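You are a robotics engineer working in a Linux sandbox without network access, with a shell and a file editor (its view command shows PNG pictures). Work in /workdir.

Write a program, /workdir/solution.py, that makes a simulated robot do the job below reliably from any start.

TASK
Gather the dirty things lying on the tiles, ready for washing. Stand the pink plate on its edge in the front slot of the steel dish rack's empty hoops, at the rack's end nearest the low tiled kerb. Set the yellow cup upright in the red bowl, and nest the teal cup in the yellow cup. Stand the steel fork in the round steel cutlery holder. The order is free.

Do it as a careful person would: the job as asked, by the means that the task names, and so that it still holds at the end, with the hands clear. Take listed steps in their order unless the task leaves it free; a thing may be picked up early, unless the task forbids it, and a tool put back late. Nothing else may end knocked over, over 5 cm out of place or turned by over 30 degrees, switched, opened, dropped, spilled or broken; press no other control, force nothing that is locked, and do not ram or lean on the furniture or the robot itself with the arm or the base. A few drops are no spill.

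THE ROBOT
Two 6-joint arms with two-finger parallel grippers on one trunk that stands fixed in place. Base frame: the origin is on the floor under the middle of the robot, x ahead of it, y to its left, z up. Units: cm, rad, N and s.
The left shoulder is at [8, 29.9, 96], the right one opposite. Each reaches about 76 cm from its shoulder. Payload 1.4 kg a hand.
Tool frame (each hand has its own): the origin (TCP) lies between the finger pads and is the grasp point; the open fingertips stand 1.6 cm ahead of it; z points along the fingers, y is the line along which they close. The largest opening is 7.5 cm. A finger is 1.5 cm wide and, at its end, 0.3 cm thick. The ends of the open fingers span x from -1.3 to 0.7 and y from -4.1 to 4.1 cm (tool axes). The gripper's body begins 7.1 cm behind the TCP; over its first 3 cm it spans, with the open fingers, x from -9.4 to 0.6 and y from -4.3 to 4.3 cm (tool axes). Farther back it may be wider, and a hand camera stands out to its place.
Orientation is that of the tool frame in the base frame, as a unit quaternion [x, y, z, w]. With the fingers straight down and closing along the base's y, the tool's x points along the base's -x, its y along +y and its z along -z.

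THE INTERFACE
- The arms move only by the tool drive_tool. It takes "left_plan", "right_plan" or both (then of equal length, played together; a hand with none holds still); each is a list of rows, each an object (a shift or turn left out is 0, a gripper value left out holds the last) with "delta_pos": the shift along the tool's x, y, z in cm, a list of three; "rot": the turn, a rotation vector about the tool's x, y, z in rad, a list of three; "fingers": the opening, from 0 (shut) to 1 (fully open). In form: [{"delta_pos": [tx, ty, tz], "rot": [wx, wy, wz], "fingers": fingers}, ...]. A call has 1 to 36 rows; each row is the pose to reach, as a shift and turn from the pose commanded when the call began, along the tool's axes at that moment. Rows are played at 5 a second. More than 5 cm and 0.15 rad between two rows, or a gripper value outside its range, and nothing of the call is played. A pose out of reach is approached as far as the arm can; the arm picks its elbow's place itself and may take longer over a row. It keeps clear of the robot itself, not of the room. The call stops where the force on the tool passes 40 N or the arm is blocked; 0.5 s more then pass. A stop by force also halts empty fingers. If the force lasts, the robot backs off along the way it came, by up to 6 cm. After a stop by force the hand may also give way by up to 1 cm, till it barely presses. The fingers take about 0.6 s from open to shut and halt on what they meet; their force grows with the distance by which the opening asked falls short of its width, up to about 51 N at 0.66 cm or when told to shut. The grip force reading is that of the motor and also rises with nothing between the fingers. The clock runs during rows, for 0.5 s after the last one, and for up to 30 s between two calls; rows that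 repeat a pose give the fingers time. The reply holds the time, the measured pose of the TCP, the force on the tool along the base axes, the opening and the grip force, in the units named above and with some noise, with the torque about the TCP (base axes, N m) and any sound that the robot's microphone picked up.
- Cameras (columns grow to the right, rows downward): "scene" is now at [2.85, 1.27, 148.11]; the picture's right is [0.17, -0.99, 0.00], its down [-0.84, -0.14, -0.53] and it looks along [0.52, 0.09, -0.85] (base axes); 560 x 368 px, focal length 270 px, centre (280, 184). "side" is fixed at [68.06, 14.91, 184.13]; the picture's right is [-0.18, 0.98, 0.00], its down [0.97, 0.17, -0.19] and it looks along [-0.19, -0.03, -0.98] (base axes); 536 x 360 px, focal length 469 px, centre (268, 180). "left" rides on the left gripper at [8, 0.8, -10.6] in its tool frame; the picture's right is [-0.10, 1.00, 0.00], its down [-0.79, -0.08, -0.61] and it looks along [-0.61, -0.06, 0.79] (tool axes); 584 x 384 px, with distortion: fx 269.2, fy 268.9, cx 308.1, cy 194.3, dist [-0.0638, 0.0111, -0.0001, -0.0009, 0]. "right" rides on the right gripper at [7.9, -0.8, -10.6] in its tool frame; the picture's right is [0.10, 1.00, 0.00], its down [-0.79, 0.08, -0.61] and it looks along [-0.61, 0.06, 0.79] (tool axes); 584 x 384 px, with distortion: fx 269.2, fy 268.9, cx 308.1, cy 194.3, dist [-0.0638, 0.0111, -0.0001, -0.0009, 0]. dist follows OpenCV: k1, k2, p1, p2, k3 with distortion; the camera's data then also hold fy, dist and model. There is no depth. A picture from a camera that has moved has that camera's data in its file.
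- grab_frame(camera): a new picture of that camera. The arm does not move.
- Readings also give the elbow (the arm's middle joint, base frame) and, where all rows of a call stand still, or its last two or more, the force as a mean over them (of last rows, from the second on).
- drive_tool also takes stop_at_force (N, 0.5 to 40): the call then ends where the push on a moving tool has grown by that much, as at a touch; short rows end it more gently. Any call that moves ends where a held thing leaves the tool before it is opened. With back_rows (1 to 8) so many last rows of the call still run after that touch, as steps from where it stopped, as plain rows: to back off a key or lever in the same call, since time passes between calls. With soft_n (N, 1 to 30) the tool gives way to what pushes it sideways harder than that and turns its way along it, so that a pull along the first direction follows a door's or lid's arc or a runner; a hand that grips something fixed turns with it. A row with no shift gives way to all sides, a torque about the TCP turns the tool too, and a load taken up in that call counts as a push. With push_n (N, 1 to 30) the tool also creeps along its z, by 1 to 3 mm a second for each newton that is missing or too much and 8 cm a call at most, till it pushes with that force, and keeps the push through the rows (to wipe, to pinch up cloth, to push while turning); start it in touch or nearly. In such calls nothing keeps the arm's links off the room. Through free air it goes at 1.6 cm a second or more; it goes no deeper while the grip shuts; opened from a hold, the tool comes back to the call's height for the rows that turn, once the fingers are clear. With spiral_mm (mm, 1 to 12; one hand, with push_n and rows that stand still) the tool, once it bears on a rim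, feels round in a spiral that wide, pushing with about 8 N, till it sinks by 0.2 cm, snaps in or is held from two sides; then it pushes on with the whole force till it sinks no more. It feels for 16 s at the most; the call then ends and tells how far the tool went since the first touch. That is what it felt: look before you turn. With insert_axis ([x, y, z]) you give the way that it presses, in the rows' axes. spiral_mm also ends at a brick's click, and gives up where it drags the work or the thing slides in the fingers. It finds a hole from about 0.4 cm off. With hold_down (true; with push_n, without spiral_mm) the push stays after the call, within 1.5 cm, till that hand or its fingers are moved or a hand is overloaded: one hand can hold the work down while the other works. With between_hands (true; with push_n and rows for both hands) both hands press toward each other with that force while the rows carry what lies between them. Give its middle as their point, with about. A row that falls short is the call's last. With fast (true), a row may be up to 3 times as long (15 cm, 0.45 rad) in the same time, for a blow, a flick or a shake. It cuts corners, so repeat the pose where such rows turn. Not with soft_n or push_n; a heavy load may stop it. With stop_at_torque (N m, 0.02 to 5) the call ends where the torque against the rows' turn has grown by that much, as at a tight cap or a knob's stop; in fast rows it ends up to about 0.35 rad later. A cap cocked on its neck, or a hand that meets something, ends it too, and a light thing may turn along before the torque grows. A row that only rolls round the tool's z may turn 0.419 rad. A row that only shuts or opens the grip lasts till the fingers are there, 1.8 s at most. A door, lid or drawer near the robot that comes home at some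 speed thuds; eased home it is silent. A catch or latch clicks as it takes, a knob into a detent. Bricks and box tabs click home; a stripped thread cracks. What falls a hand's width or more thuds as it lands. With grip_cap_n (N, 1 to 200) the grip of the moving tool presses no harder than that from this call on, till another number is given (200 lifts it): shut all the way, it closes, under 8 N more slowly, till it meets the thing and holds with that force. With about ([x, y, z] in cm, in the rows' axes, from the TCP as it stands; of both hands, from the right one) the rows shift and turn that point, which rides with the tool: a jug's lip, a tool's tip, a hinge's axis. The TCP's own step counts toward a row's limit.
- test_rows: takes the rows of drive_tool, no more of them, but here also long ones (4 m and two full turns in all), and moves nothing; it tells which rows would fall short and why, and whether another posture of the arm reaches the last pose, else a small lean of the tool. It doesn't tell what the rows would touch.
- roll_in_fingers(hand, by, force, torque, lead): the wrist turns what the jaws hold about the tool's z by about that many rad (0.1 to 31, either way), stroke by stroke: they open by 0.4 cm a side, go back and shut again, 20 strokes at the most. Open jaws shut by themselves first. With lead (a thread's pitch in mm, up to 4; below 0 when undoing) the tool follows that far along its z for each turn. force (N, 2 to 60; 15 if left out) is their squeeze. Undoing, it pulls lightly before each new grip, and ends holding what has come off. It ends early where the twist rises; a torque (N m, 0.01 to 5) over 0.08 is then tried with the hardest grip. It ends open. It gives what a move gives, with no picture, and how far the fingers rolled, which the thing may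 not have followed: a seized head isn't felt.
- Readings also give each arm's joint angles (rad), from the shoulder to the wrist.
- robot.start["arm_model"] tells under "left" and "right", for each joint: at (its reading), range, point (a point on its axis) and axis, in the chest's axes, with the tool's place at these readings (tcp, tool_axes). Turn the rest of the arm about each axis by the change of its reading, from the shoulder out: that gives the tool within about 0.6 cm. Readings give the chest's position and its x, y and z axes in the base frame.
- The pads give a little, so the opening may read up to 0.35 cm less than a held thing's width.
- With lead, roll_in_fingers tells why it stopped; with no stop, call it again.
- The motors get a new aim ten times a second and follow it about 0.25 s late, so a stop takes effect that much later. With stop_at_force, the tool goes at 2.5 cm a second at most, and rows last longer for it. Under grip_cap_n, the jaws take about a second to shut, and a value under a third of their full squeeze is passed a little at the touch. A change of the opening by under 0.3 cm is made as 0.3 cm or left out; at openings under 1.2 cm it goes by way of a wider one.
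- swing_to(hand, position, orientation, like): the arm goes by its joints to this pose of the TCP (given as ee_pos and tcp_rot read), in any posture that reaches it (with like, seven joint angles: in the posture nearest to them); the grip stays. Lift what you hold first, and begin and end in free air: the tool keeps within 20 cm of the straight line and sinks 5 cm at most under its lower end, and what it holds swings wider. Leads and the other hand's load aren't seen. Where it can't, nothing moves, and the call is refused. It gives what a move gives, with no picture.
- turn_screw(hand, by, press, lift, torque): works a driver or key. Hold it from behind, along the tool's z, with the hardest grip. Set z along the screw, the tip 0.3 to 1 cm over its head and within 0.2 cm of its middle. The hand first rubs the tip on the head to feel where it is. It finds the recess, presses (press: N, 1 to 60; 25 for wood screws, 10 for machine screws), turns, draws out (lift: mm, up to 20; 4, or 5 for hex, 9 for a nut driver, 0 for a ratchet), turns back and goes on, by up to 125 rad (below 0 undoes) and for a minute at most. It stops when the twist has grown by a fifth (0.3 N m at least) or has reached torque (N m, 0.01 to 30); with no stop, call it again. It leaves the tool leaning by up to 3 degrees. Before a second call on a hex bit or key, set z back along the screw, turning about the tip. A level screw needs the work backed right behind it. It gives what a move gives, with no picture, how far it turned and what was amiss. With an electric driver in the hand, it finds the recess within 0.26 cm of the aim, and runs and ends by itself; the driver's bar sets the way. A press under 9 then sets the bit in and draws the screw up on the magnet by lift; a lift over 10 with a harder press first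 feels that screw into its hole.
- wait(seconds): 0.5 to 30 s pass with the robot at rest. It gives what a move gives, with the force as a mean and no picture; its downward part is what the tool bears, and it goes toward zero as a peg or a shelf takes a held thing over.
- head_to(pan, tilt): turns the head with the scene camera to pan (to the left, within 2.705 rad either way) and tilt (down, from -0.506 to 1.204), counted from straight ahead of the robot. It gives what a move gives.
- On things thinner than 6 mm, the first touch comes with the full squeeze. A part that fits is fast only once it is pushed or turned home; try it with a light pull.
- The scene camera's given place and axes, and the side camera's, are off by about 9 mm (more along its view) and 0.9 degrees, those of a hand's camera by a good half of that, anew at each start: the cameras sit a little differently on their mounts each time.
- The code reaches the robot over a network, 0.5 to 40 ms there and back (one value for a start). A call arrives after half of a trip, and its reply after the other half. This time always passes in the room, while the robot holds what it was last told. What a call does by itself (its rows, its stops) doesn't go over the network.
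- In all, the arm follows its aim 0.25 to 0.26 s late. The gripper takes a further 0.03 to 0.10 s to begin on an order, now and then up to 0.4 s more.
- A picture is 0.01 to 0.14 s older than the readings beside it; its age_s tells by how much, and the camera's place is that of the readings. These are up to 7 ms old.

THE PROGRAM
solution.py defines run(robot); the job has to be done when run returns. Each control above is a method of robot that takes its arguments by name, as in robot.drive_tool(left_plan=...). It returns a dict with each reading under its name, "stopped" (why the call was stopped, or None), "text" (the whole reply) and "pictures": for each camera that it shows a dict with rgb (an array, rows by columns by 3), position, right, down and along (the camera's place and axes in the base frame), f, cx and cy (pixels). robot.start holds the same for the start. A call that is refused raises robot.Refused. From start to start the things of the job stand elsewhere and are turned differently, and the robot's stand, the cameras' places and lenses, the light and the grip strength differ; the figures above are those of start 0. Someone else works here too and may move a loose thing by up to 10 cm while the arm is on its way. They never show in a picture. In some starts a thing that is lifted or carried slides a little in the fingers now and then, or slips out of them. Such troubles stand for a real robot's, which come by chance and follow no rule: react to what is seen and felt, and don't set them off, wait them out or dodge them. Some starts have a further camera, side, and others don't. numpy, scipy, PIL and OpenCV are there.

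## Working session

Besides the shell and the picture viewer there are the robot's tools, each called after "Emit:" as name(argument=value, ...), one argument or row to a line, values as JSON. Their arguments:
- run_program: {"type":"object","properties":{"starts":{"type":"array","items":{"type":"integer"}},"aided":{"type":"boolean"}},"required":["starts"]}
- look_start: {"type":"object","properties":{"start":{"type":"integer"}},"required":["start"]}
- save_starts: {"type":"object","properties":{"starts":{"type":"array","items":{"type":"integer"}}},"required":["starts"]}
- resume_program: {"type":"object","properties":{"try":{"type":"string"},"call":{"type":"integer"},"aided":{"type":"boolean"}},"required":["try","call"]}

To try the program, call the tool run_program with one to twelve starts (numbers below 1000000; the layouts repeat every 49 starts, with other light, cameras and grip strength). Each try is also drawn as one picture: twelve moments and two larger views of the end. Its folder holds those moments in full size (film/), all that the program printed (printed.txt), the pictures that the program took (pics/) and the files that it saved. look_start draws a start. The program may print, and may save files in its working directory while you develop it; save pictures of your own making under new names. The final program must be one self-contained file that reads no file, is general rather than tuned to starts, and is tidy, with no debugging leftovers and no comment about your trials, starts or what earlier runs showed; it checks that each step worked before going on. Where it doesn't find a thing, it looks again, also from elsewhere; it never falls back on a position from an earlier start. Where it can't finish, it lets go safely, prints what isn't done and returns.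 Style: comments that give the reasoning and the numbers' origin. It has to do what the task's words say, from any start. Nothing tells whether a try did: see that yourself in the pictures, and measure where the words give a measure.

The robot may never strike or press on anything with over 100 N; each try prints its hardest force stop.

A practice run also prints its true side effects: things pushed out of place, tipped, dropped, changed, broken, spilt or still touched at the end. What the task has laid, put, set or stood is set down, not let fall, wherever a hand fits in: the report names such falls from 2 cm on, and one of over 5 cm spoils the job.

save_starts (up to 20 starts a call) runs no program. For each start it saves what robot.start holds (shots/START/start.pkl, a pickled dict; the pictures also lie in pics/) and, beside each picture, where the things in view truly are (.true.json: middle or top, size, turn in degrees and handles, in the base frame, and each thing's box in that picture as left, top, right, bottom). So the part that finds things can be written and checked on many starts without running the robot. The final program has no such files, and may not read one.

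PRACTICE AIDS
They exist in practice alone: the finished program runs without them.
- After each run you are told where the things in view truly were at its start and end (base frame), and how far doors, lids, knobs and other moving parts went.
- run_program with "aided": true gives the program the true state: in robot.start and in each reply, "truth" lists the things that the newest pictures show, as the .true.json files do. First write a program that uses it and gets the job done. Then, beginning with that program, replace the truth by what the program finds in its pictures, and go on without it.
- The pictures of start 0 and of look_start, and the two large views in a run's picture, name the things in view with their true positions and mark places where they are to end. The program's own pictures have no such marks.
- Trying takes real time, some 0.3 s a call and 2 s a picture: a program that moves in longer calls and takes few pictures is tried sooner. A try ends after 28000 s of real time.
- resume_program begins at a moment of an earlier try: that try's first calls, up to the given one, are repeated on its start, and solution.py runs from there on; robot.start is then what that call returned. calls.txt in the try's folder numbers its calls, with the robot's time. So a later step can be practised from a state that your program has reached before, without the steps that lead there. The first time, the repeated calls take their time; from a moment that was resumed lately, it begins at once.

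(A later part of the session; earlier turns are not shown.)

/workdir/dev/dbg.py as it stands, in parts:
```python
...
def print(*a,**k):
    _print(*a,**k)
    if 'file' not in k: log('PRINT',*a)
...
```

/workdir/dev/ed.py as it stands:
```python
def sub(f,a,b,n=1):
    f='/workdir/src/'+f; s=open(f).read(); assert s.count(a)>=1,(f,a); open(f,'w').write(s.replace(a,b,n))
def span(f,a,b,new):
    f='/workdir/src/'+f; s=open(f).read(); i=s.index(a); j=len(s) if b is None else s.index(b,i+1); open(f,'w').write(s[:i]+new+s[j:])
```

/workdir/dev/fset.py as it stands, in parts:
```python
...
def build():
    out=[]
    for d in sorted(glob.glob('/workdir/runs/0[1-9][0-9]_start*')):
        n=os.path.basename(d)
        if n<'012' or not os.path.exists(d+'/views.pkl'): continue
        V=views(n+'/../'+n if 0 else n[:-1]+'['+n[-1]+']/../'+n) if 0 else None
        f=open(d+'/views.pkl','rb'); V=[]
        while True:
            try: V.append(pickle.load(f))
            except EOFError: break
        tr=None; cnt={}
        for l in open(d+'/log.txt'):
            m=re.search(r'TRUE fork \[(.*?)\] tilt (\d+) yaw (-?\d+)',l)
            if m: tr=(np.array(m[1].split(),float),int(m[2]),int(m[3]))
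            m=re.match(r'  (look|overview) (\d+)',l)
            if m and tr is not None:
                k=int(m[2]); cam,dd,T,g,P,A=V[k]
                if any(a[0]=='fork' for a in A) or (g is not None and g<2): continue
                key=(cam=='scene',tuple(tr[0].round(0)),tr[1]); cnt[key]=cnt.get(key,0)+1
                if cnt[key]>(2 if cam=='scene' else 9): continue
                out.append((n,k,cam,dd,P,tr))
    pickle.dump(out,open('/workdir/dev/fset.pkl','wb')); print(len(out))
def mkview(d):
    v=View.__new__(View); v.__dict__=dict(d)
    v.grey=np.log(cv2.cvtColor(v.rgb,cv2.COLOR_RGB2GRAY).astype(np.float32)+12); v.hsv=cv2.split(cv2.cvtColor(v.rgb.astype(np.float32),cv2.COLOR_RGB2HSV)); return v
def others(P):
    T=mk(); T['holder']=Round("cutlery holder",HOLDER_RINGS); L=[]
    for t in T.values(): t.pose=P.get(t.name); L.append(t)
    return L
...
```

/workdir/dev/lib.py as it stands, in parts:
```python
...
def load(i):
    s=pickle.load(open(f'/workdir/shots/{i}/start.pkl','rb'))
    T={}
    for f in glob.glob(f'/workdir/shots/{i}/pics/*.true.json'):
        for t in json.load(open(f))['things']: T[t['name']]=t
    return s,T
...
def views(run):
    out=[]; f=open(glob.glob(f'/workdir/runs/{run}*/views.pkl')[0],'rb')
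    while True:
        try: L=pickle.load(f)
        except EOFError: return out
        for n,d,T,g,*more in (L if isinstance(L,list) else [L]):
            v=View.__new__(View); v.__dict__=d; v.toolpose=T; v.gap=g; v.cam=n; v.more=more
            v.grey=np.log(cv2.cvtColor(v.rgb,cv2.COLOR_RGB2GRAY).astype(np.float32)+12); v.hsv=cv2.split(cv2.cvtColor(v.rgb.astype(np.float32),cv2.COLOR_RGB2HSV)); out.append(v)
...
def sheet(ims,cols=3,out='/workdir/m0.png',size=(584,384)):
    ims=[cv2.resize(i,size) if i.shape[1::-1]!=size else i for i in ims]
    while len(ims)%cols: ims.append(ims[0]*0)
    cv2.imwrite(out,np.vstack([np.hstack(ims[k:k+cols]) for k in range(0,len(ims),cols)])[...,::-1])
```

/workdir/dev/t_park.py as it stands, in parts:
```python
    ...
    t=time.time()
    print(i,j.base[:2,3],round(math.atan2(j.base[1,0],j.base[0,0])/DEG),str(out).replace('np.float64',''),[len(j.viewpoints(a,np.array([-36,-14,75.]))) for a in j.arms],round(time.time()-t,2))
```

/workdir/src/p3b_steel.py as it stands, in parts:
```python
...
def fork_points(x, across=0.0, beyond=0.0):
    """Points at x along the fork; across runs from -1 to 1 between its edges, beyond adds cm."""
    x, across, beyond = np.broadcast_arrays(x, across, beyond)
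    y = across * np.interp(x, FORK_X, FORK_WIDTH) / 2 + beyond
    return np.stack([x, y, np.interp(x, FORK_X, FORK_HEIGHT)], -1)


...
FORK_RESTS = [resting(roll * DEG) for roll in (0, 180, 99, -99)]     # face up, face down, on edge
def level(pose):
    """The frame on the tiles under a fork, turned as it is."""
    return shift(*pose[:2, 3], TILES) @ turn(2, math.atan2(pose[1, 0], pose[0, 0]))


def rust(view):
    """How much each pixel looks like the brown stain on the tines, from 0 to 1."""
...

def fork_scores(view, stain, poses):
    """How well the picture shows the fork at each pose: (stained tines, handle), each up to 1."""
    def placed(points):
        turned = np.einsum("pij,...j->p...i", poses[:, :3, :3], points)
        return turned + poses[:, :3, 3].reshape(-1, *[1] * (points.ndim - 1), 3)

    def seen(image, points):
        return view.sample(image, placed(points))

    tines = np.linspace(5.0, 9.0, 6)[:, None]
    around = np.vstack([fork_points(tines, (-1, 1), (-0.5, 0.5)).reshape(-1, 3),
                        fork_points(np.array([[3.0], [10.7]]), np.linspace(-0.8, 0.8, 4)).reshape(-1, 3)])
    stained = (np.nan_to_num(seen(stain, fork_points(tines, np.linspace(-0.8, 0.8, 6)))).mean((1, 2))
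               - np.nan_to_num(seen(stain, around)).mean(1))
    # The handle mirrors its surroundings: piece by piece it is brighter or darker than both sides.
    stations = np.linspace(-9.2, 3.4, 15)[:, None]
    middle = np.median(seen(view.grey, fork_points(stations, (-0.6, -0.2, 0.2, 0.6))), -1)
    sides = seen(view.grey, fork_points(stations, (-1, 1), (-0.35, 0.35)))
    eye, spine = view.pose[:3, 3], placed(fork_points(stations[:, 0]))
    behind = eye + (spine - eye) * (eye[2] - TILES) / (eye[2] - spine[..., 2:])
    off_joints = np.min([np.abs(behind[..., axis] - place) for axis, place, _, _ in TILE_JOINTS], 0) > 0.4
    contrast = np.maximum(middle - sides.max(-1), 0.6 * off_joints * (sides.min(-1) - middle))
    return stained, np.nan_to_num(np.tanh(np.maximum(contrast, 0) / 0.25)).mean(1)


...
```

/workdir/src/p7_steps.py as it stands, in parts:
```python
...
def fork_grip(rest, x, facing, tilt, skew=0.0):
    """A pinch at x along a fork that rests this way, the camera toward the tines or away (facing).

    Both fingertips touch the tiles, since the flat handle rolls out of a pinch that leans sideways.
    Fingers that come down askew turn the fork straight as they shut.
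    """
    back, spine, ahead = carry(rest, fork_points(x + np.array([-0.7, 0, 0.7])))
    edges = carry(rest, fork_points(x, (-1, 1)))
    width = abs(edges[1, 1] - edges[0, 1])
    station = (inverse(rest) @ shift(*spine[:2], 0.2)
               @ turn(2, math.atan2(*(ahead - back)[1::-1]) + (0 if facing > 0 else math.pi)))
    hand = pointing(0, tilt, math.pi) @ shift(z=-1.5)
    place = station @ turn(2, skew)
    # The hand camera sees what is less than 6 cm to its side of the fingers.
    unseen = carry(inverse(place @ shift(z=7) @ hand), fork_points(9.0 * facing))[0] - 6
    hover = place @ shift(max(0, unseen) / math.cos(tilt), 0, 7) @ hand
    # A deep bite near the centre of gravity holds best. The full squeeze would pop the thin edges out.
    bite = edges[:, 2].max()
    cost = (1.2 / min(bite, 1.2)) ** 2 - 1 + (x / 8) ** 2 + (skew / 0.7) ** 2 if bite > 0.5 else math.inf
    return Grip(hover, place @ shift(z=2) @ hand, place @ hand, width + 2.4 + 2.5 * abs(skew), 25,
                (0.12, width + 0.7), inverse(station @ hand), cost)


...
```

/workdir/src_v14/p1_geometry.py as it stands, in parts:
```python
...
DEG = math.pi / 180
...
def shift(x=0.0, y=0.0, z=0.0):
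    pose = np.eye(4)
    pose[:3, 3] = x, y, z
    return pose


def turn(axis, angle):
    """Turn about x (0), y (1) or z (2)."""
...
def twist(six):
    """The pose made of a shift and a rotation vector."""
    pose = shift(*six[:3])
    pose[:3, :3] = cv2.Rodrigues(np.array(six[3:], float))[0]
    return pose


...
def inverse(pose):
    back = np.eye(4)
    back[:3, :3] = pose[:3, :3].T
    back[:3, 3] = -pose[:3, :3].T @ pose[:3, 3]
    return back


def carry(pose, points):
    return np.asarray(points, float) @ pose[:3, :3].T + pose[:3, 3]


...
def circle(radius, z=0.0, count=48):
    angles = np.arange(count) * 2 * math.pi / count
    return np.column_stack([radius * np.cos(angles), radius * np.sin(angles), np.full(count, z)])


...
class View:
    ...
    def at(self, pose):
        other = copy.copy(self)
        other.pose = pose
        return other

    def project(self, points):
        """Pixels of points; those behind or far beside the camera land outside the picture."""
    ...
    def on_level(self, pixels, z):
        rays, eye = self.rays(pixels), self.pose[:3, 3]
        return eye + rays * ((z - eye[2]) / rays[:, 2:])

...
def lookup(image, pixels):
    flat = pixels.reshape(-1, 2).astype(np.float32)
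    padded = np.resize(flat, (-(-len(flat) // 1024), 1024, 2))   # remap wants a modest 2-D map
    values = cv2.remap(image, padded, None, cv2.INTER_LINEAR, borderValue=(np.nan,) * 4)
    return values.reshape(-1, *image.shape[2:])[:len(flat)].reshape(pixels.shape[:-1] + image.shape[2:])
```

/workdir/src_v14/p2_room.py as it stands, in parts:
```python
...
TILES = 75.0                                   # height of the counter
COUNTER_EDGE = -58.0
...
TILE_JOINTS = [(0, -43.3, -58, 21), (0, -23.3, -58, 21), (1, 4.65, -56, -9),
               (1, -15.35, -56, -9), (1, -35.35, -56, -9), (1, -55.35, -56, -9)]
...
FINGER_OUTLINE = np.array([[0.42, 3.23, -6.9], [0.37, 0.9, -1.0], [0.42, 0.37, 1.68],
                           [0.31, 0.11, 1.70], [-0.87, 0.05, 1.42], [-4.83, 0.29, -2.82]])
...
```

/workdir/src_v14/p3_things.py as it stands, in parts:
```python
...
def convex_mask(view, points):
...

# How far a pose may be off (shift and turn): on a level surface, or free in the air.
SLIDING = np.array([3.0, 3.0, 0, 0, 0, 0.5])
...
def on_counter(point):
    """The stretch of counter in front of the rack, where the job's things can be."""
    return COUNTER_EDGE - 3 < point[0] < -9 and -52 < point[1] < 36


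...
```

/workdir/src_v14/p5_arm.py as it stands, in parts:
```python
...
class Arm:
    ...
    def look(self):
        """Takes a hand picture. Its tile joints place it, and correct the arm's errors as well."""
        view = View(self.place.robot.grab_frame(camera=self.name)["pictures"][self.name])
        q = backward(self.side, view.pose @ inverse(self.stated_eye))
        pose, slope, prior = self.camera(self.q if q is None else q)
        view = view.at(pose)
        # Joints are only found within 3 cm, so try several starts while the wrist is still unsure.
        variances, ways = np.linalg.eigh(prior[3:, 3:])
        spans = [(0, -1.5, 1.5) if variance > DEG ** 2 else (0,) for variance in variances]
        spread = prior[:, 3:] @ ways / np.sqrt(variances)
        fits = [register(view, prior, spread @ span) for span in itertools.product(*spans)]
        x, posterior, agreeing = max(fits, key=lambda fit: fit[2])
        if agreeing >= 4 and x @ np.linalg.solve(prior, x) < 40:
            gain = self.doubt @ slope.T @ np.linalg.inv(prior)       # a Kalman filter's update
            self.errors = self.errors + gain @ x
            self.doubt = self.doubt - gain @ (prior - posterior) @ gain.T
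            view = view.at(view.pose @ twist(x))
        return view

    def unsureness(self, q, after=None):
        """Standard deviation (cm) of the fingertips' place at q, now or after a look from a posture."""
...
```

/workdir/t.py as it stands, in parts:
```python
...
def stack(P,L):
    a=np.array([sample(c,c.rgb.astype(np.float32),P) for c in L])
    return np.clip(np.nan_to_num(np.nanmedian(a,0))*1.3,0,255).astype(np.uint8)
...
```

```bash
cd /workdir; for s in 14 31 20 57; do echo == $s; awk '/TRUEREST/{p=1} p' runs/016_start$s/log.txt | grep -E 'TRUEREST|OFF|fingers 0|left the|PRINT' | sed "s/{'name': 'fork', //; s/'size.*'yaw'/yaw/; s/'foot_top.*}//; s/F \[.*stopped in row/ROW/; s/(.* hand): the held.*//; s/PRINT exp the .* arm was.*/slip/" | uniq | cut -c1-120; done
```

```text
== 14
TRUEREST 0 'centre': [31.8, -13.1, 76.1], yaw: 33.0, 'tilt': 0,  [-2.75 -0.01  0.7 ]
OFF [-0.76 -0.24  0.  ] 0.5555843993805365
   t=89.8 fingers 0 -> 0.0 1.6 [-46.58 -31.81  76.49] F [1.9 1.  4.2]  
PRINT exp the fingers missed the fork
TRUEREST 0 'centre': [30.6, -7.4, 76.1], yaw: 35.0, 'tilt': 0,  [-2.72 -0.05  0.7 ]
   t=108.4 fingers 0 -> 0.96 28.8 [-48.26 -26.09  76.48] F [0.4 0.3 5. ]  
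   t=112.3 right 12 rows at [-44.42 -22.7   85.99] err [-3.94 -4.52 -5.19] 43.7 deg ROW 5 
slip
TRUEREST 0 'centre': [32.8, -5.6, 76.1], yaw: 26.0, 'tilt': 0,  [-2.77  0.02  0.7 ]
   t=136.6 fingers 0 -> 0.78 26.2 [-48.85 -25.85  76.66] F [-0.2 -0.2  5.4]  
TRUEREST 0 'centre': [40.9, -5.7, 76.1], yaw: 63.0, 'tilt': 0,  [-2.68 -0.02  0.7 ]
PRINT exp no arm can take the fork and bring it to its place
TRUEREST 0 'centre': [40.9, -5.7, 76.1], yaw: 63.0, 'tilt': 0,  [-2.68 -0.02  0.7 ]
PRINT exp no arm can take the fork and bring it to its place
TRUEREST 0 'centre': [40.9, -5.7, 76.1], yaw: 63.0, 'tilt': 0,  [-2.68 -0.02  0.7 ]
PRINT exp no arm can take the fork and bring it to its place
TRUEREST 0 'centre': [40.9, -5.7, 76.1], yaw: 63.0, 'tilt': 0,  [-2.68 -0.02  0.7 ]
PRINT exp no arm can take the fork and bring it to its place
== 31
TRUEREST 0 'centre': [30.4, -32.1, 76.1], yaw: 115.0, 'tilt': 0,  [-2.64  0.02  0.7 ]
OFF [0.79 0.   0.  ] 0.527215542037817
   t=92.3 fingers 0 -> 0.62 50.2 [-51.57 -14.62  76.6 ] F [-2.2  0.9 11.5]  
TRUEREST 0 'centre': [43.5, -37.2, 76.1], yaw: 140.0, 'tilt': 0,  [-2.7  -0.05  0.7 ]
   t=121.4 fingers 0 -> 0.74 41.2 [-39.35 -20.2   76.63] F [-4.   1.2  6.6]  
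TRUEREST 0 'centre': [37.7, -45.1, 76.1], yaw: -128.0, 'tilt': 0,  [-2.7   0.05  0.7 ]
   t=158.7 fingers 0 -> 1.67 23.4 [-45.15 -29.64  76.7 ] F [-2.7 -2.2  8.9]  
PRINT exp the fingers missed the fork
TRUEREST 0 'centre': [37.8, -45.1, 76.1], yaw: -128.0, 'tilt': 0,  [-2.7   0.05  0.7 ]
   t=182.9 fingers 0 -> 1.6 22.0 [-44.71 -29.64  76.86] F [-4.5  0.7  9.1]  
PRINT exp the fingers missed the fork
TRUEREST 0 'centre': [38.2, -45.1, 76.1], yaw: -128.0, 'tilt': 0,  [-2.7   0.05  0.7 ]
   t=208.8 fingers 0 -> 1.64 22.2 [-44.54 -29.65  76.73] F [-2.1 -2.5  8.8]  
PRINT exp the fingers missed the fork
TRUEREST 0 'centre': [38.4, -45.2, 76.1], yaw: -128.0, 'tilt': 0,  [-2.78 -0.01  0.7 ]
   t=233.0 fingers 0 -> 1.65 22.8 [-44.49 -29.65  76.8 ] F [-2.6  2.   6.9]  
PRINT exp the fingers missed the fork
TRUEREST 0 'centre': [38.4, -45.1, 76.1], yaw: -128.0, 'tilt': 0,  [-2.7   0.05  0.7 ]
   t=257.3 fingers 0 -> 1.57 22.7 [-44.34 -29.55  76.92] F [-3.8  1.2  6.7]  
PRINT exp the fingers missed the fork
== 20
TRUEREST 0 'centre': [36.3, -21.5, 76.1], yaw: -44.0, 'tilt': 0,  [-2.69  0.05  0.7 ]
OFF [ 0.92 -1.59  0.  ] 0.560259325172216
   t=119.2 fingers 0 -> 0.61 49.1 [-48.99 -34.38  76.63] F [-1.4  1.6  9.6]  
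   t=121.1 right 5 rows at [-49.55 -34.5   80.25] err [-0.55 -0.12 -1.38] 1.1 deg ROW 5 
!lift: the right arm was stopped: stopped in row 5 
slip
TRUEREST 0 'centre': [35.7, -21.4, 76.1], yaw: -45.0, 'tilt': 0,  [-2.76  0.07  0.7 ]
   t=152.4 fingers 0 -> 0.67 44.2 [-49.67 -34.17  76.75] F [-2.8  2.3  6.3]  
TRUEREST 3 'centre': [46.6, 2.8, 75.9], yaw: -86.0, 'tilt': 99,  [-2.74 -0.41  0.8 ]
   t=190.5 fingers 0 -> 0.22 27.6 [-36.44  -6.25  76.55] F [0.3 0.2 4.3]  
   t=194.3 left 10 rows at [-41.05 -11.13  84.26] err [ 2.12  1.91 -7.35] 30.8 deg ROW 5 
slip
TRUEREST 0 'centre': [43.6, 0.0, 76.1], yaw: -95.0, 'tilt': 0,  [-2.71 -0.04  0.7 ]
   t=223.7 fingers 0 -> 0.8 37.0 [-38.88 -11.45  76.59] F [-0.9  0.3  2.9]  
TRUEREST 0 'centre': [36.8, -3.7, 76.1], yaw: 75.0, 'tilt': 0,  [-2.69  0.    0.7 ]
   t=257.7 fingers 0 -> 0.77 27.0 [-47.26 -19.06  76.74] F [-1.6 -1.6  4.4]  
TRUEREST 0 'centre': [41.8, 2.0, 76.1], yaw: 79.0, 'tilt': 0,  [-2.75 -0.02  0.7 ]
   t=296.0 fingers 0 -> 2.34 20.8 [-38.76  -3.95  76.5 ] F [-0.3  0.2  3.5]  
TRUEREST 0 'centre': [36.5, -6.0, 76.1], yaw: 76.0, 'tilt': 0,  [-2.69  0.05  0.7 ]
   t=329.2 fingers 0 -> 0.64 24.1 [-47.01 -18.99  76.72] F [-3.  -2.6  6.9]  
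   t=333.3 right 18 rows at [-47.04 -14.76  87.38] err [-6.02 -9.16 -6.06] 66.7 deg ROW 7 
slip
== 57
TRUEREST 0 'centre': [27.7, -5.7, 76.1], yaw: 137.0, 'tilt': 0,  [-2.76  0.03  0.7 ]
OFF [-1.5   0.43  0.  ] 0.577143847558458
   t=131.0 fingers 0 -> 0.65 27.7 [-49.8  -21.46  76.71] F [-2.2 -1.7  5.8]  
TRUEREST 0 'centre': [40.8, -2.2, 76.1], yaw: 137.0, 'tilt': 0,  [-2.76  0.03  0.7 ]
PRINT exp no arm can take the fork and bring it to its place
TRUEREST 0 'centre': [40.8, -2.2, 76.1], yaw: 137.0, 'tilt': 0,  [-2.76  0.03  0.7 ]
PRINT exp no arm can take the fork and bring it to its place
TRUEREST 0 'centre': [40.8, -2.2, 76.1], yaw: 137.0, 'tilt': 0,  [-2.76  0.03  0.7 ]
PRINT exp no arm can take the fork and bring it to its place
TRUEREST 0 'centre': [40.8, -2.2, 76.1], yaw: 137.0, 'tilt': 0,  [-2.76  0.03  0.7 ]
PRINT exp no arm can take the fork and bring it to its place
TRUEREST 0 'centre': [40.8, -2.2, 76.1], yaw: 137.0, 'tilt': 0,  [-2.76  0.03  0.7 ]
PRINT exp no arm can take the fork and bring it to its place
TRUEREST 0 'centre': [40.8, -2.2, 76.1], yaw: 137.0, 'tilt': 0,  [-2.76  0.03  0.7 ]
PRINT exp no arm can take the fork and bring it to its place
```

```bash
cd /workdir/dev; cat > /tmp/e1.py <<'E'
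import sys; sys.path.insert(0,'/workdir/dev')
from ed import *
sub('p7_steps.py','(0.12, width + 0.7)','(0.12, 2.9)')
span('p3b_steel.py','def fork_scores(',None,'''def fork_track(view, poses, stations):
    """Pixels of the fork's spine at these x, the steps from there to its edge, and 1 cm outward."""
    points = np.stack([fork_points(stations), fork_points(stations, 1), fork_points(stations + 0.3)])
    points = np.einsum("pij,ksj->kpsi", poses[:, :3, :3], points) + poses[:, None, :3, 3]
    spine, edge, ahead = view.project(points)
    normal = (ahead - spine)[..., ::-1] * (1, -1)
    normal *= np.where(((edge - spine) * normal).sum(-1, keepdims=True) < 0, -1, 1)
    scale = view.focal[0] / np.linalg.norm(points[0] - view.pose[:3, 3], axis=-1, keepdims=True)
    return spine, edge - spine, normal * scale / (np.linalg.norm(normal, axis=-1, keepdims=True) + 1e-9)


def tine_score(view, stain, poses):
    """How much more stain there is on the tines of a fork at each pose than around them, up to 1."""
    spine, edge, outward = fork_track(view, poses, np.array([3.0, 5.0, 5.8, 6.6, 7.4, 8.2, 9.0, 10.7]))
    inside = np.nan_to_num([lookup(stain, spine + k * edge) for k in np.linspace(-0.8, 0.8, 6)]).mean(0)
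    beside = np.nan_to_num([lookup(stain, spine + k * (edge + 0.5 * outward)) for k in (-1, 1)]).mean(0)
    return inside[:, 1:-1].mean(1) - 0.6 * beside[:, 1:-1].mean(1) - 0.4 * inside[:, [0, -1]].mean(1)


def handle_score(view, poses):
    """How clearly the handle shows at each pose, up to 1.

    It mirrors its surroundings, so piece by piece it is brighter or darker than both sides. A
    piece has to be longer than the tiles' dots, and a dark one must not be a tile joint.
    """
    spine, edge, outward = fork_track(view, poses, np.arange(-9.3, 3.5, 0.4))
    middle = np.mean([lookup(view.grey, spine + k * edge) for k in (-0.5, 0, 0.5)], 0)
    sides = np.array([lookup(view.grey, spine + k * (edge + 0.4 * outward)) for k in (-1, 1)])
    contrasts = np.nan_to_num([middle - sides.max(0), sides.min(0) - middle])
    bright, dark = np.minimum(np.minimum(contrasts[..., :-2], contrasts[..., 2:]), contrasts[..., 1:-1])
    behind = view.on_level(spine[:, 1:-1], TILES).reshape(*dark.shape, 3)
    off_joints = np.min([np.abs(behind[..., axis] - place) for axis, place, _, _ in TILE_JOINTS], 0) > 0.4
    return np.tanh(np.maximum(np.maximum(bright, 0.6 * dark * off_joints), 0) / 0.15).mean(1)


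def best_fork(view, stain, poses):
    poses = np.array(poses)
    tines = tine_score(view, stain, poses)
    likely = np.argsort(tines)[-1500:]
    score = np.sqrt(np.maximum(tines[likely], 0)) * handle_score(view, poses[likely])
    return poses[likely[score.argmax()]], score.max()


def search_fork(view, others, rests):
    """Tries every brown patch on the tiles, but on no other thing, as the tines of a fork resting so."""
    stain = rust(view)
    for thing in others:
        if thing.pose is not None:
            stain *= 1 - convex_mask(view, carry(thing.pose, thing.points * (1.15, 1.15, 1)))
    patches = cv2.morphologyEx((stain > 0.4).astype(np.uint8), cv2.MORPH_CLOSE, np.ones((3, 3)))
    count, _, stats, middles = cv2.connectedComponentsWithStats(patches)
    turns = np.array([turn(2, yaw * DEG) for yaw in np.arange(0, 360, 1.5)])[:, None]
    slides = np.array([shift(x, y) for x in (-1, 0, 1) for y in (-0.5, -0.25, 0, 0.25, 0.5)])
    moves = np.array([shift(2 * x, y) @ turn(2, a / 8) for x, y, a in itertools.product(np.arange(-2, 3) * 0.1, repeat=3)])
    fits = [(None, 0.0)]
    for k, rest in itertools.product(range(1, count), rests):
        tines = carry(rest, fork_points(6.5))
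        spot = view.on_level(middles[k], TILES + tines[2])[0]
        size = stats[k, cv2.CC_STAT_AREA] * (np.linalg.norm(spot - view.pose[:3, 3]) / view.focal[0]) ** 2
        if 0.5 < size < 40 and on_counter(spot + (3, 0, 0)):
            pose, score = best_fork(view, stain, (shift(*spot) @ turns @ slides @ shift(*-tines) @ rest).reshape(-1, 4, 4))
            for _ in range(3):
                pose, score = best_fork(view, stain, level(pose) @ moves @ rest)
            fits.append((pose, score))
    return max(fits, key=lambda fit: fit[1])
''')
E
python3 /tmp/e1.py; python3 fset.py; cat > t_fs.py <<'E'
from fset import *
import lib
from multiprocessing import Pool
S=[s for s in pickle.load(open('fset.pkl','rb'))]
def one(i):
    n,k,cam,d,P,tr=S[i]; v=mkview(d); O=others(P); t0=time.time(); out=[]
    for R in FORK_RESTS:
        p,sc=search_fork(v,O,[R])
        if p is None: out.append((0,99,99,0,0)); continue
        st=rust(v)
        out.append((sc,np.linalg.norm(carry(p,(0,0,1.1))[:2]-tr[0][:2]),abs((math.atan2(p[1,0],p[0,0])/DEG-tr[2]+180)%360-180),tine_score(v,st,p[None])[0],handle_score(v,p[None])[0]))
    L=shift(*tr[0][:2],75)@turn(2,tr[2]*DEG); px=v.project(carry(L,fork_points(np.array([-8,0,8.]))))
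    vis=np.all((px>0)&(px<v.grey.shape[::-1]),1)
    return np.array(out),vis,time.time()-t0,np.linalg.norm(v.pose[:3,3]-tr[0])
if __name__=='__main__':
    with Pool(2) as p: R=p.map(one,range(len(S)),8)
    pickle.dump(R,open('fres.pkl','wb'))
E
cat > t_fs2.py <<'E'
from fset import *
S=pickle.load(open('fset.pkl','rb')); R=pickle.load(open('fres.pkl','rb'))
print('time',np.mean([r[2] for r in R]),max(r[2] for r in R))
for scene in (0,1):
  good=[];bad=[];miss=0;wrongrest=[]
  for i,(s,(o,vis,t,dist)) in enumerate(zip(S,R)):
    if (s[2]=='scene')!=scene: continue
    b=o[:,0].argmax(); tr=s[5]; ok=o[b,1]<3 and o[b,2]<8 and tr[0][2]<78
    if ok:
        good.append(o[b,0])
        if (b==0)!=(tr[1]<30) or b==1: wrongrest.append((i,b,tr[1],round(o[b,0],2),round(o[0,0],2),round(dist)))
    else: bad.append((round(o[b,0],2),i,int(b),*o[b,3:].round(2),int(vis.sum())))
  print('scene' if scene else 'hand','good',len(good),np.percentile(good,[2,5,10,25,50,90]),'bad',len(bad),[tuple(map(float,x)) for x in sorted(bad)[::-1][:8]]); print(' wrong rest',[tuple(map(float,x)) for x in wrongrest])
print('side',[(i,r[0][:,0].round(2).tolist(),round(r[0][r[0][:,0].argmax(),1],1)) for i,(s,r) in enumerate(zip(S,R)) if s[5][1]>30 and s[5][0][2]<78])
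E
time OMP_NUM_THREADS=1 python3 t_fs.py; python3 t_fs2.py | sed 's/np.float64//g'
```

```text
531
Counter({(False, 0): 370, (True, 0): 89, (False, 'holder'): 35, (True, 'holder'): 22, (False, 99): 12, (True, 99): 3})
time 0.6648196716093074 5.528112411499023
hand good 188 [0.18 0.21 0.24 0.31 0.37 0.6 ] bad 229 [(0.45, 17.0, 1.0, 0.23, 0.94, 3.0), (0.44, 284.0, 3.0, 0.38, 0.72, 3.0), (0.41, 472.0, 1.0, 0.34, 0.63, 3.0), (0.39, 19.0, 3.0, 0.4, 0.61, 3.0), (0.38, 445.0, 0.0, 0.51, 0.55, 3.0), (0.38, 225.0, 0.0, 0.16, 0.94, 0.0), (0.38, 157.0, 0.0, 0.07, 0.63, 2.0), (0.37, 2.0, 0.0, 0.17, 0.91, 0.0)]
 wrong rest [(25.0, 1.0, 0.0, 0.23, 0.19, 41.0), (36.0, 2.0, 0.0, 0.18, 0.12, 32.0), (46.0, 1.0, 0.0, 0.23, 0.23, 30.0), (81.0, 1.0, 0.0, 0.27, 0.26, 21.0), (113.0, 3.0, 0.0, 0.54, 0.52, 33.0), (206.0, 1.0, 0.0, 0.38, 0.37, 32.0), (222.0, 1.0, 99.0, 0.17, 0.17, 47.0), (230.0, 3.0, 0.0, 0.28, 0.23, 37.0), (250.0, 1.0, 0.0, 0.32, 0.32, 23.0), (258.0, 2.0, 0.0, 0.19, 0.16, 43.0), (260.0, 2.0, 0.0, 0.31, 0.26, 40.0), (261.0, 2.0, 0.0, 0.28, 0.26, 43.0), (266.0, 2.0, 0.0, 0.19, 0.16, 44.0), (302.0, 2.0, 0.0, 0.34, 0.26, 21.0), (318.0, 1.0, 0.0, 0.45, 0.45, 22.0), (332.0, 1.0, 0.0, 0.39, 0.38, 22.0), (333.0, 1.0, 0.0, 0.36, 0.33, 22.0), (334.0, 1.0, 0.0, 0.35, 0.34, 23.0), (336.0, 1.0, 0.0, 0.41, 0.37, 22.0), (337.0, 1.0, 0.0, 0.35, 0.32, 23.0), (338.0, 1.0, 0.0, 0.4, 0.35, 23.0), (340.0, 1.0, 0.0, 0.22, 0.21, 22.0), (341.0, 1.0, 0.0, 0.37, 0.36, 22.0), (342.0, 1.0, 0.0, 0.18, 0.18, 22.0), (345.0, 2.0, 0.0, 0.23, 0.18, 42.0), (347.0, 2.0, 0.0, 0.32, 0.27, 39.0), (348.0, 2.0, 0.0, 0.36, 0.31, 42.0), (373.0, 2.0, 0.0, 0.37, 0.26, 22.0), (376.0, 2.0, 0.0, 0.41, 0.26, 22.0), (377.0, 1.0, 0.0, 0.27, 0.26, 22.0), (382.0, 2.0, 0.0, 0.36, 0.33, 22.0), (384.0, 1.0, 0.0, 0.37, 0.26, 22.0), (386.0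, 1.0, 0.0, 0.27, 0.25, 22.0), (387.0, 2.0, 0.0, 0.37, 0.3, 22.0), (388.0, 1.0, 0.0, 0.34, 0.33, 22.0), (389.0, 1.0, 0.0, 0.3, 0.27, 22.0), (390.0, 2.0, 0.0, 0.35, 0.32, 22.0), (391.0, 2.0, 0.0, 0.34, 0.26, 22.0), (392.0, 1.0, 0.0, 0.3, 0.27, 22.0), (395.0, 2.0, 0.0, 0.46, 0.34, 33.0), (406.0, 2.0, 0.0, 0.3, 0.28, 48.0), (420.0, 2.0, 0.0, 0.63, 0.61, 37.0), (424.0, 3.0, 0.0, 0.27, 0.26, 40.0), (440.0, 2.0, 0.0, 0.36, 0.36, 29.0), (450.0, 2.0, 0.0, 0.22, 0.17, 42.0), (452.0, 2.0, 0.0, 0.27, 0.18, 39.0), (455.0, 2.0, 0.0, 0.3, 0.23, 35.0), (461.0, 2.0, 0.0, 0.65, 0.57, 30.0), (470.0, 1.0, 0.0, 0.37, 0.29, 22.0), (473.0, 2.0, 0.0, 0.46, 0.25, 29.0), (481.0, 2.0, 0.0, 0.63, 0.62, 29.0), (496.0, 1.0, 0.0, 0.36, 0.3, 29.0), (501.0, 1.0, 0.0, 0.38, 0.38, 21.0), (504.0, 3.0, 0.0, 0.42, 0.41, 29.0), (508.0, 1.0, 0.0, 0.37, 0.37, 21.0), (510.0, 1.0, 0.0, 0.27, 0.26, 31.0), (522.0, 1.0, 0.0, 0.28, 0.26, 35.0), (525.0, 1.0, 0.0, 0.27, 0.27, 35.0)]
scene good 74 [0.2  0.21 0.21 0.31 0.43 0.62] bad 40 [(0.31, 119.0, 1.0, 0.13, 0.87, 3.0), (0.31, 112.0, 1.0, 0.12, 0.88, 3.0), (0.26, 187.0, 0.0, 0.11, 0.77, 3.0), (0.18, 201.0, 0.0, 0.42, 0.27, 3.0), (0.15, 200.0, 0.0, 0.31, 0.27, 3.0), (0.15, 190.0, 0.0, 0.26, 0.3, 3.0), (0.15, 42.0, 3.0, 0.18, 0.35, 3.0), (0.15, 33.0, 0.0, 0.26, 0.29, 3.0)]
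 wrong rest [(22.0, 3.0, 0.0, 0.31, 0.3, 88.0), (29.0, 3.0, 0.0, 0.32, 0.31, 88.0), (77.0, 2.0, 0.0, 0.29, 0.23, 79.0), (79.0, 2.0, 0.0, 0.31, 0.23, 79.0), (98.0, 2.0, 0.0, 0.34, 0.22, 80.0), (145.0, 3.0, 0.0, 0.49, 0.47, 90.0), (150.0, 3.0, 0.0, 0.54, 0.52, 89.0), (223.0, 2.0, 0.0, 0.63, 0.63, 79.0), (238.0, 3.0, 0.0, 0.54, 0.52, 90.0), (242.0, 3.0, 0.0, 0.55, 0.52, 90.0), (249.0, 3.0, 0.0, 0.58, 0.57, 91.0), (256.0, 1.0, 0.0, 0.44, 0.41, 84.0), (263.0, 1.0, 0.0, 0.45, 0.42, 84.0), (270.0, 2.0, 0.0, 0.26, 0.19, 79.0), (274.0, 2.0, 0.0, 0.23, 0.18, 79.0), (297.0, 2.0, 0.0, 0.28, 0.28, 84.0), (325.0, 2.0, 0.0, 0.63, 0.59, 78.0), (329.0, 2.0, 0.0, 0.64, 0.59, 78.0), (343.0, 1.0, 0.0, 0.41, 0.41, 82.0), (350.0, 1.0, 0.0, 0.43, 0.42, 82.0), (419.0, 2.0, 0.0, 0.66, 0.61, 78.0), (423.0, 2.0, 0.0, 0.68, 0.6, 78.0), (434.0, 2.0, 0.0, 0.48, 0.44, 77.0), (438.0, 2.0, 0.0, 0.6, 0.59, 80.0), (441.0, 2.0, 0.0, 0.6, 0.59, 80.0), (454.0, 1.0, 0.0, 0.46, 0.46, 82.0), (459.0, 1.0, 0.0, 0.44, 0.42, 82.0), (467.0, 3.0, 0.0, 0.69, 0.66, 83.0), (475.0, 1.0, 0.0, 0.38, 0.37, 82.0), (498.0, 3.0, 0.0, 0.62, 0.62, 91.0), (502.0, 3.0, 0.0, 0.63, 0.61, 91.0), (520.0, 2.0, 0.0, 0.42, 0.34, 82.0), (523.0, 2.0, 0.0, 0.43, 0.34, 82.0)]
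side [(212, [0, 0, 0, 0], np.int64(99)), (213, [0.07, 0.07, 0.19, 0.03], (0.8)), (214, [0.16, 0.14, 0.36, 0.04], (0.8)), (215, [0.18, 0.1, 0.07, 0.07], (9.9)), (216, [0.08, 0.08, 0.35, 0.06], (0.8)), (217, [0, 0, 0, 0], np.int64(99)), (218, [0, 0, 0, 0], np.int64(99)), (219, [0.21, 0.17, 0.35, 0.05], (1.0)), (220, [0.03, 0.03, 0.31, 0.04], (0.8)), (221, [0, 0, 0, 0], np.int64(99)), (222, [0.17, 0.17, 0.11, 0.06], (1.8)), (463, [0.32, 0.3, 0.29, 0.36], (1.2)), (464, [0.05, 0.06, 0.04, 0.18], (9.3)), (465, [0.22, 0.16, 0.13, 0.26], (1.3)), (466, [0.11, 0.13, 0.1, 0.35], (2.7))]
real	2m59.420s
user	4m24.582s
sys	0m26.386s
```

```bash
cd /workdir/dev; cat > t_fs3.py <<'E'
from fset import *
S=pickle.load(open('fset.pkl','rb')); ims=[]
for i in map(int,sys.argv[1:]):
    n,k,cam,d,P,tr=S[i]; v=mkview(d); im=v.rgb.copy()
    p,sc=search_fork(v,others(P),FORK_RESTS)
    if p is not None:
        for sgn in (-1,1): cv2.polylines(im,[v.project(carry(p,fork_points(np.linspace(-9.7,9.7,20),sgn,sgn*.5))).astype(np.int32)],False,(0,255,0),1)
    cv2.circle(im,tuple(map(int,v.project(tr[0]))),4,(255,0,255),1)
    cv2.putText(im,f'{i} {n} {k} {sc:.2f}',(5,15),0,.5,(255,255,0),1); ims.append(im)
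sheet(ims,3)
E
python3 t_fs3.py 17 284 472 445 225 157 2 376 119
```

```text
(no output)
```

View /workdir/m0.png

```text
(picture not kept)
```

```bash
cd /workdir/dev; cat > /tmp/e1.py <<'E'
import sys; sys.path.insert(0,'/workdir/dev')
from ed import *
sub('p3_things.py','''# How far a pose may be off''','''def hand_mask(view, tool, gap):
    """The pixels of a hand picture that the fingers and their slide take up."""
    finger = np.vstack([FINGER_OUTLINE, (0.5, 0, -7), (-9, 0, -7)]) + (0, gap / 2, 0)
    slide = np.array(list(itertools.product((-9.4, 0.7), (-5, 5), (-6.9, -9))))
    parts = [convex_mask(view, carry(tool, part)) for part in (finger, finger * (1, -1, 1), slide)]
    return cv2.dilate(np.max(parts, 0), np.ones((5, 5))) > 0


# How far a pose may be off''')
sub('p5_arm.py','''            view = view.at(view.pose @ twist(x))
        return view
''','''            view = view.at(view.pose @ twist(x))
        view.grey[hand_mask(view, view.pose @ inverse(self.eye), self.gap)] = np.nan
        return view
''')
span('p3b_steel.py','def handle_score(',None,'''def handle_score(view, poses):
    """How clearly the handle shows at each pose, up to 1.

    It mirrors its surroundings, so piece by piece each edge is a step up or down. A piece has to
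    be longer than the tiles' dots, and must not lie on a tile joint or the counter's edge.
    """
    spine, edge, outward = fork_track(view, poses, np.arange(-9.3, 3.5, 0.4))
    steps = np.nan_to_num([lookup(view.grey, spine + k * INNER * edge) - lookup(view.grey, spine + k * (edge + OUTER * outward))
                           for k in (-1, 1)])
    steps = np.stack([steps[..., :-2], steps[..., 1:-1], steps[..., 2:]])
    clear = np.tanh(np.maximum(np.maximum(steps.min(0), -steps.max(0)), 0) / 0.15)
    behind = view.on_level(spine[:, 1:-1], TILES).reshape(*clear.shape[1:], 3)
    off_lines = np.min([np.abs(behind[..., axis] - place) for axis, place, _, _ in TILE_JOINTS]
                       + [np.abs(behind[..., 0] - COUNTER_EDGE) / 2], 0)
    return (clear.min(0) * np.clip(off_lines / 0.6, 0.4, 1)).mean(1)


INNER, OUTER = 0.4, 0.35


def best_fork(view, stain, poses):
    tines = tine_score(view, stain, poses)
    likely = np.argsort(tines)[-1500:]
    score = np.sqrt(np.maximum(tines[likely], 0)) * handle_score(view, poses[likely])
    return poses[likely[score.argmax()]], score.max()


def search_fork(view, others, rests):
    """Tries every brown patch on the tiles, but on no other thing, as the tines of a fork resting so."""
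    view = copy.copy(view)
    for thing in others:
        if thing.pose is not None:
            view.grey = np.where(convex_mask(view, carry(thing.pose, thing.points * 1.08)), np.nan, view.grey)
    size = 1 + 2 * round(0.3 * view.focal[0] / (view.pose[2, 3] - TILES))      # bridges the tines' gaps
    stain = cv2.morphologyEx(rust(view) * ~np.isnan(view.grey), cv2.MORPH_CLOSE, np.ones((size, size)))
    count, _, stats, middles = cv2.connectedComponentsWithStats((stain > 0.4).astype(np.uint8))
    turns = np.array([turn(2, yaw * DEG) for yaw in np.arange(0, 360, 1.5)])[:, None]
    slides = np.array([shift(x, y) for x in (-1, 0, 1) for y in (-0.5, -0.25, 0, 0.25, 0.5)])
    moves = np.array([shift(2 * x, y) @ turn(2, a / 8)
                      for x, y, a in itertools.product(np.arange(-2, 3) * 0.1, repeat=3)])
    fits = [(None, 0.0)]
    for k, rest in itertools.product(range(1, count), rests):
        tines = carry(rest, fork_points(6.5))
        spot = view.on_level(middles[k], TILES + tines[2])[0]
        size = stats[k, cv2.CC_STAT_AREA] * (np.linalg.norm(spot - view.pose[:3, 3]) / view.focal[0]) ** 2
        if 0.5 < size < 40 and on_counter(spot + (3, 0, 0)):
            poses = shift(*spot) @ turns @ slides @ shift(*-tines) @ rest
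            pose, score = best_fork(view, stain, poses.reshape(-1, 4, 4))
            for _ in range(3):
                pose, score = best_fork(view, stain, level(pose) @ moves @ rest)
            fits.append((pose, score))
    return max(fits, key=lambda fit: fit[1])
''')
s=open('/workdir/dev/fset.py').read()
s=s.replace("out.append((n,k,cam,dd,P,tr))","dd=dict(dd,_T=T,_g=g); out.append((n,k,cam,dd,P,tr))").replace("cv2.COLOR_RGB2HSV)); return v","cv2.COLOR_RGB2HSV))\n    if d.get('_T') is not None: v.grey[hand_mask(v,d['_T'],d['_g'])]=np.nan\n    return v")
s=s.replace("        V=views(n+'/../'+n if 0 else n[:-1]+'['+n[-1]+']/../'+n) if 0 else None\n","")
open('/workdir/dev/fset.py','w').write(s)
s=open('/workdir/dev/t_fs.py').read()
s=s.replace("S=[s for","import lib\nlib.INNER,lib.OUTER=float(os.environ.get('I',.4)),float(os.environ.get('O',.35))\nS=[s for").replace("for R in FORK_RESTS:","for R in FORK_RESTS[:int(os.environ.get('NR',4))]:")
open('/workdir/dev/t_fs.py','w').write(s)
E
python3 /tmp/e1.py; python3 fset.py; cat > t_fs2.py <<'E'
from fset import *
S=pickle.load(open('fset.pkl','rb')); R=pickle.load(open('fres.pkl','rb'))
for scene in (0,1):
  good=[];bad=[];ratio=[]
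  for i,(s,(o,vis,t,dist)) in enumerate(zip(S,R)):
    if (s[2]=='scene')!=scene: continue
    tr=s[5]; w=o[:,0]*np.array([1,.75,.85,.85])[:len(o)]; b=w.argmax(); ok=o[b,1]<4 and o[b,2]<10 and tr[0][2]<78
    if ok:
        good.append(w[b])
        if tr[1]<30 and len(o)>1: ratio.append((o[1,0]/max(o[0,0],.01),o[2:,0].max()/max(o[0,0],.01)))
    else: bad.append(f'{w[b]:.2f}/{i}/r{b}/v{vis.sum()}')
  print('scene' if scene else 'hand','good',len(good),np.percentile(good,[2,5,10,25,50,90]),'bad',*sorted(bad)[::-1][:8])
  if ratio: print(' ratio down',np.percentile(np.array(ratio)[:,0],[50,90,97,100]),'side',np.percentile(np.array(ratio)[:,1],[50,90,97,100]))
if len(R[0][0])>1: print('side',*[f'{i}:{r[0][:,0]}' for i,(s,r) in enumerate(zip(S,R)) if s[5][1]>30 and s[5][0][2]<78 and r[0][:,0].max()>0])
E
for p in "0.4 0.35" "0.6 0.25" "0.2 0.3"; do set -- $p; echo $p; I=$1 O=$2 NR=1 OMP_NUM_THREADS=1 python3 t_fs.py; python3 t_fs2.py; done
```

```text
531
Counter({(False, 0): 370, (True, 0): 89, (False, 'holder'): 35, (True, 'holder'): 22, (False, 99): 12, (True, 99): 3})
0.4 0.35
hand good 193 [0.13 0.16 0.22 0.33 0.43 0.62] bad 0.35/425/r0/v0 0.35/24/r0/v3 0.31/91/r0/v1 0.29/456/r0/v0 0.29/192/r0/v0 0.28/13/r0/v3 0.27/518/r0/v0 0.27/452/r0/v3
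scene good 73 [0.19 0.2  0.22 0.3  0.39 0.56] bad 0.32/187/r0/v3 0.21/79/r0/v3 0.21/77/r0/v3 0.17/204/r0/v3 0.17/201/r0/v3 0.16/200/r0/v3 0.14/33/r0/v3 0.14/190/r0/v3
0.6 0.25
hand good 197 [0.09 0.13 0.19 0.31 0.39 0.59] bad 0.33/24/r0/v3 0.30/425/r0/v0 0.28/91/r0/v1 0.25/456/r0/v0 0.24/518/r0/v0 0.24/192/r0/v0 0.22/89/r0/v0 0.22/169/r0/v0
scene good 75 [0.14 0.15 0.17 0.25 0.33 0.5 ] bad 0.30/187/r0/v3 0.12/204/r0/v3 0.11/33/r0/v3 0.10/201/r0/v3 0.10/200/r0/v3 0.10/190/r0/v3 0.09/475/r0/v3 0.08/44/r0/v3
0.2 0.3
hand good 194 [0.14 0.17 0.24 0.35 0.46 0.66] bad 0.38/13/r0/v3 0.33/425/r0/v0 0.33/24/r0/v3 0.32/91/r0/v1 0.30/456/r0/v0 0.29/518/r0/v0 0.29/192/r0/v0 0.28/60/r0/v3
scene good 74 [0.2  0.22 0.25 0.34 0.43 0.59] bad 0.33/187/r0/v3 0.29/77/r0/v3 0.28/79/r0/v3 0.26/201/r0/v3 0.23/204/r0/v3 0.21/200/r0/v3 0.21/190/r0/v3 0.20/33/r0/v3
```

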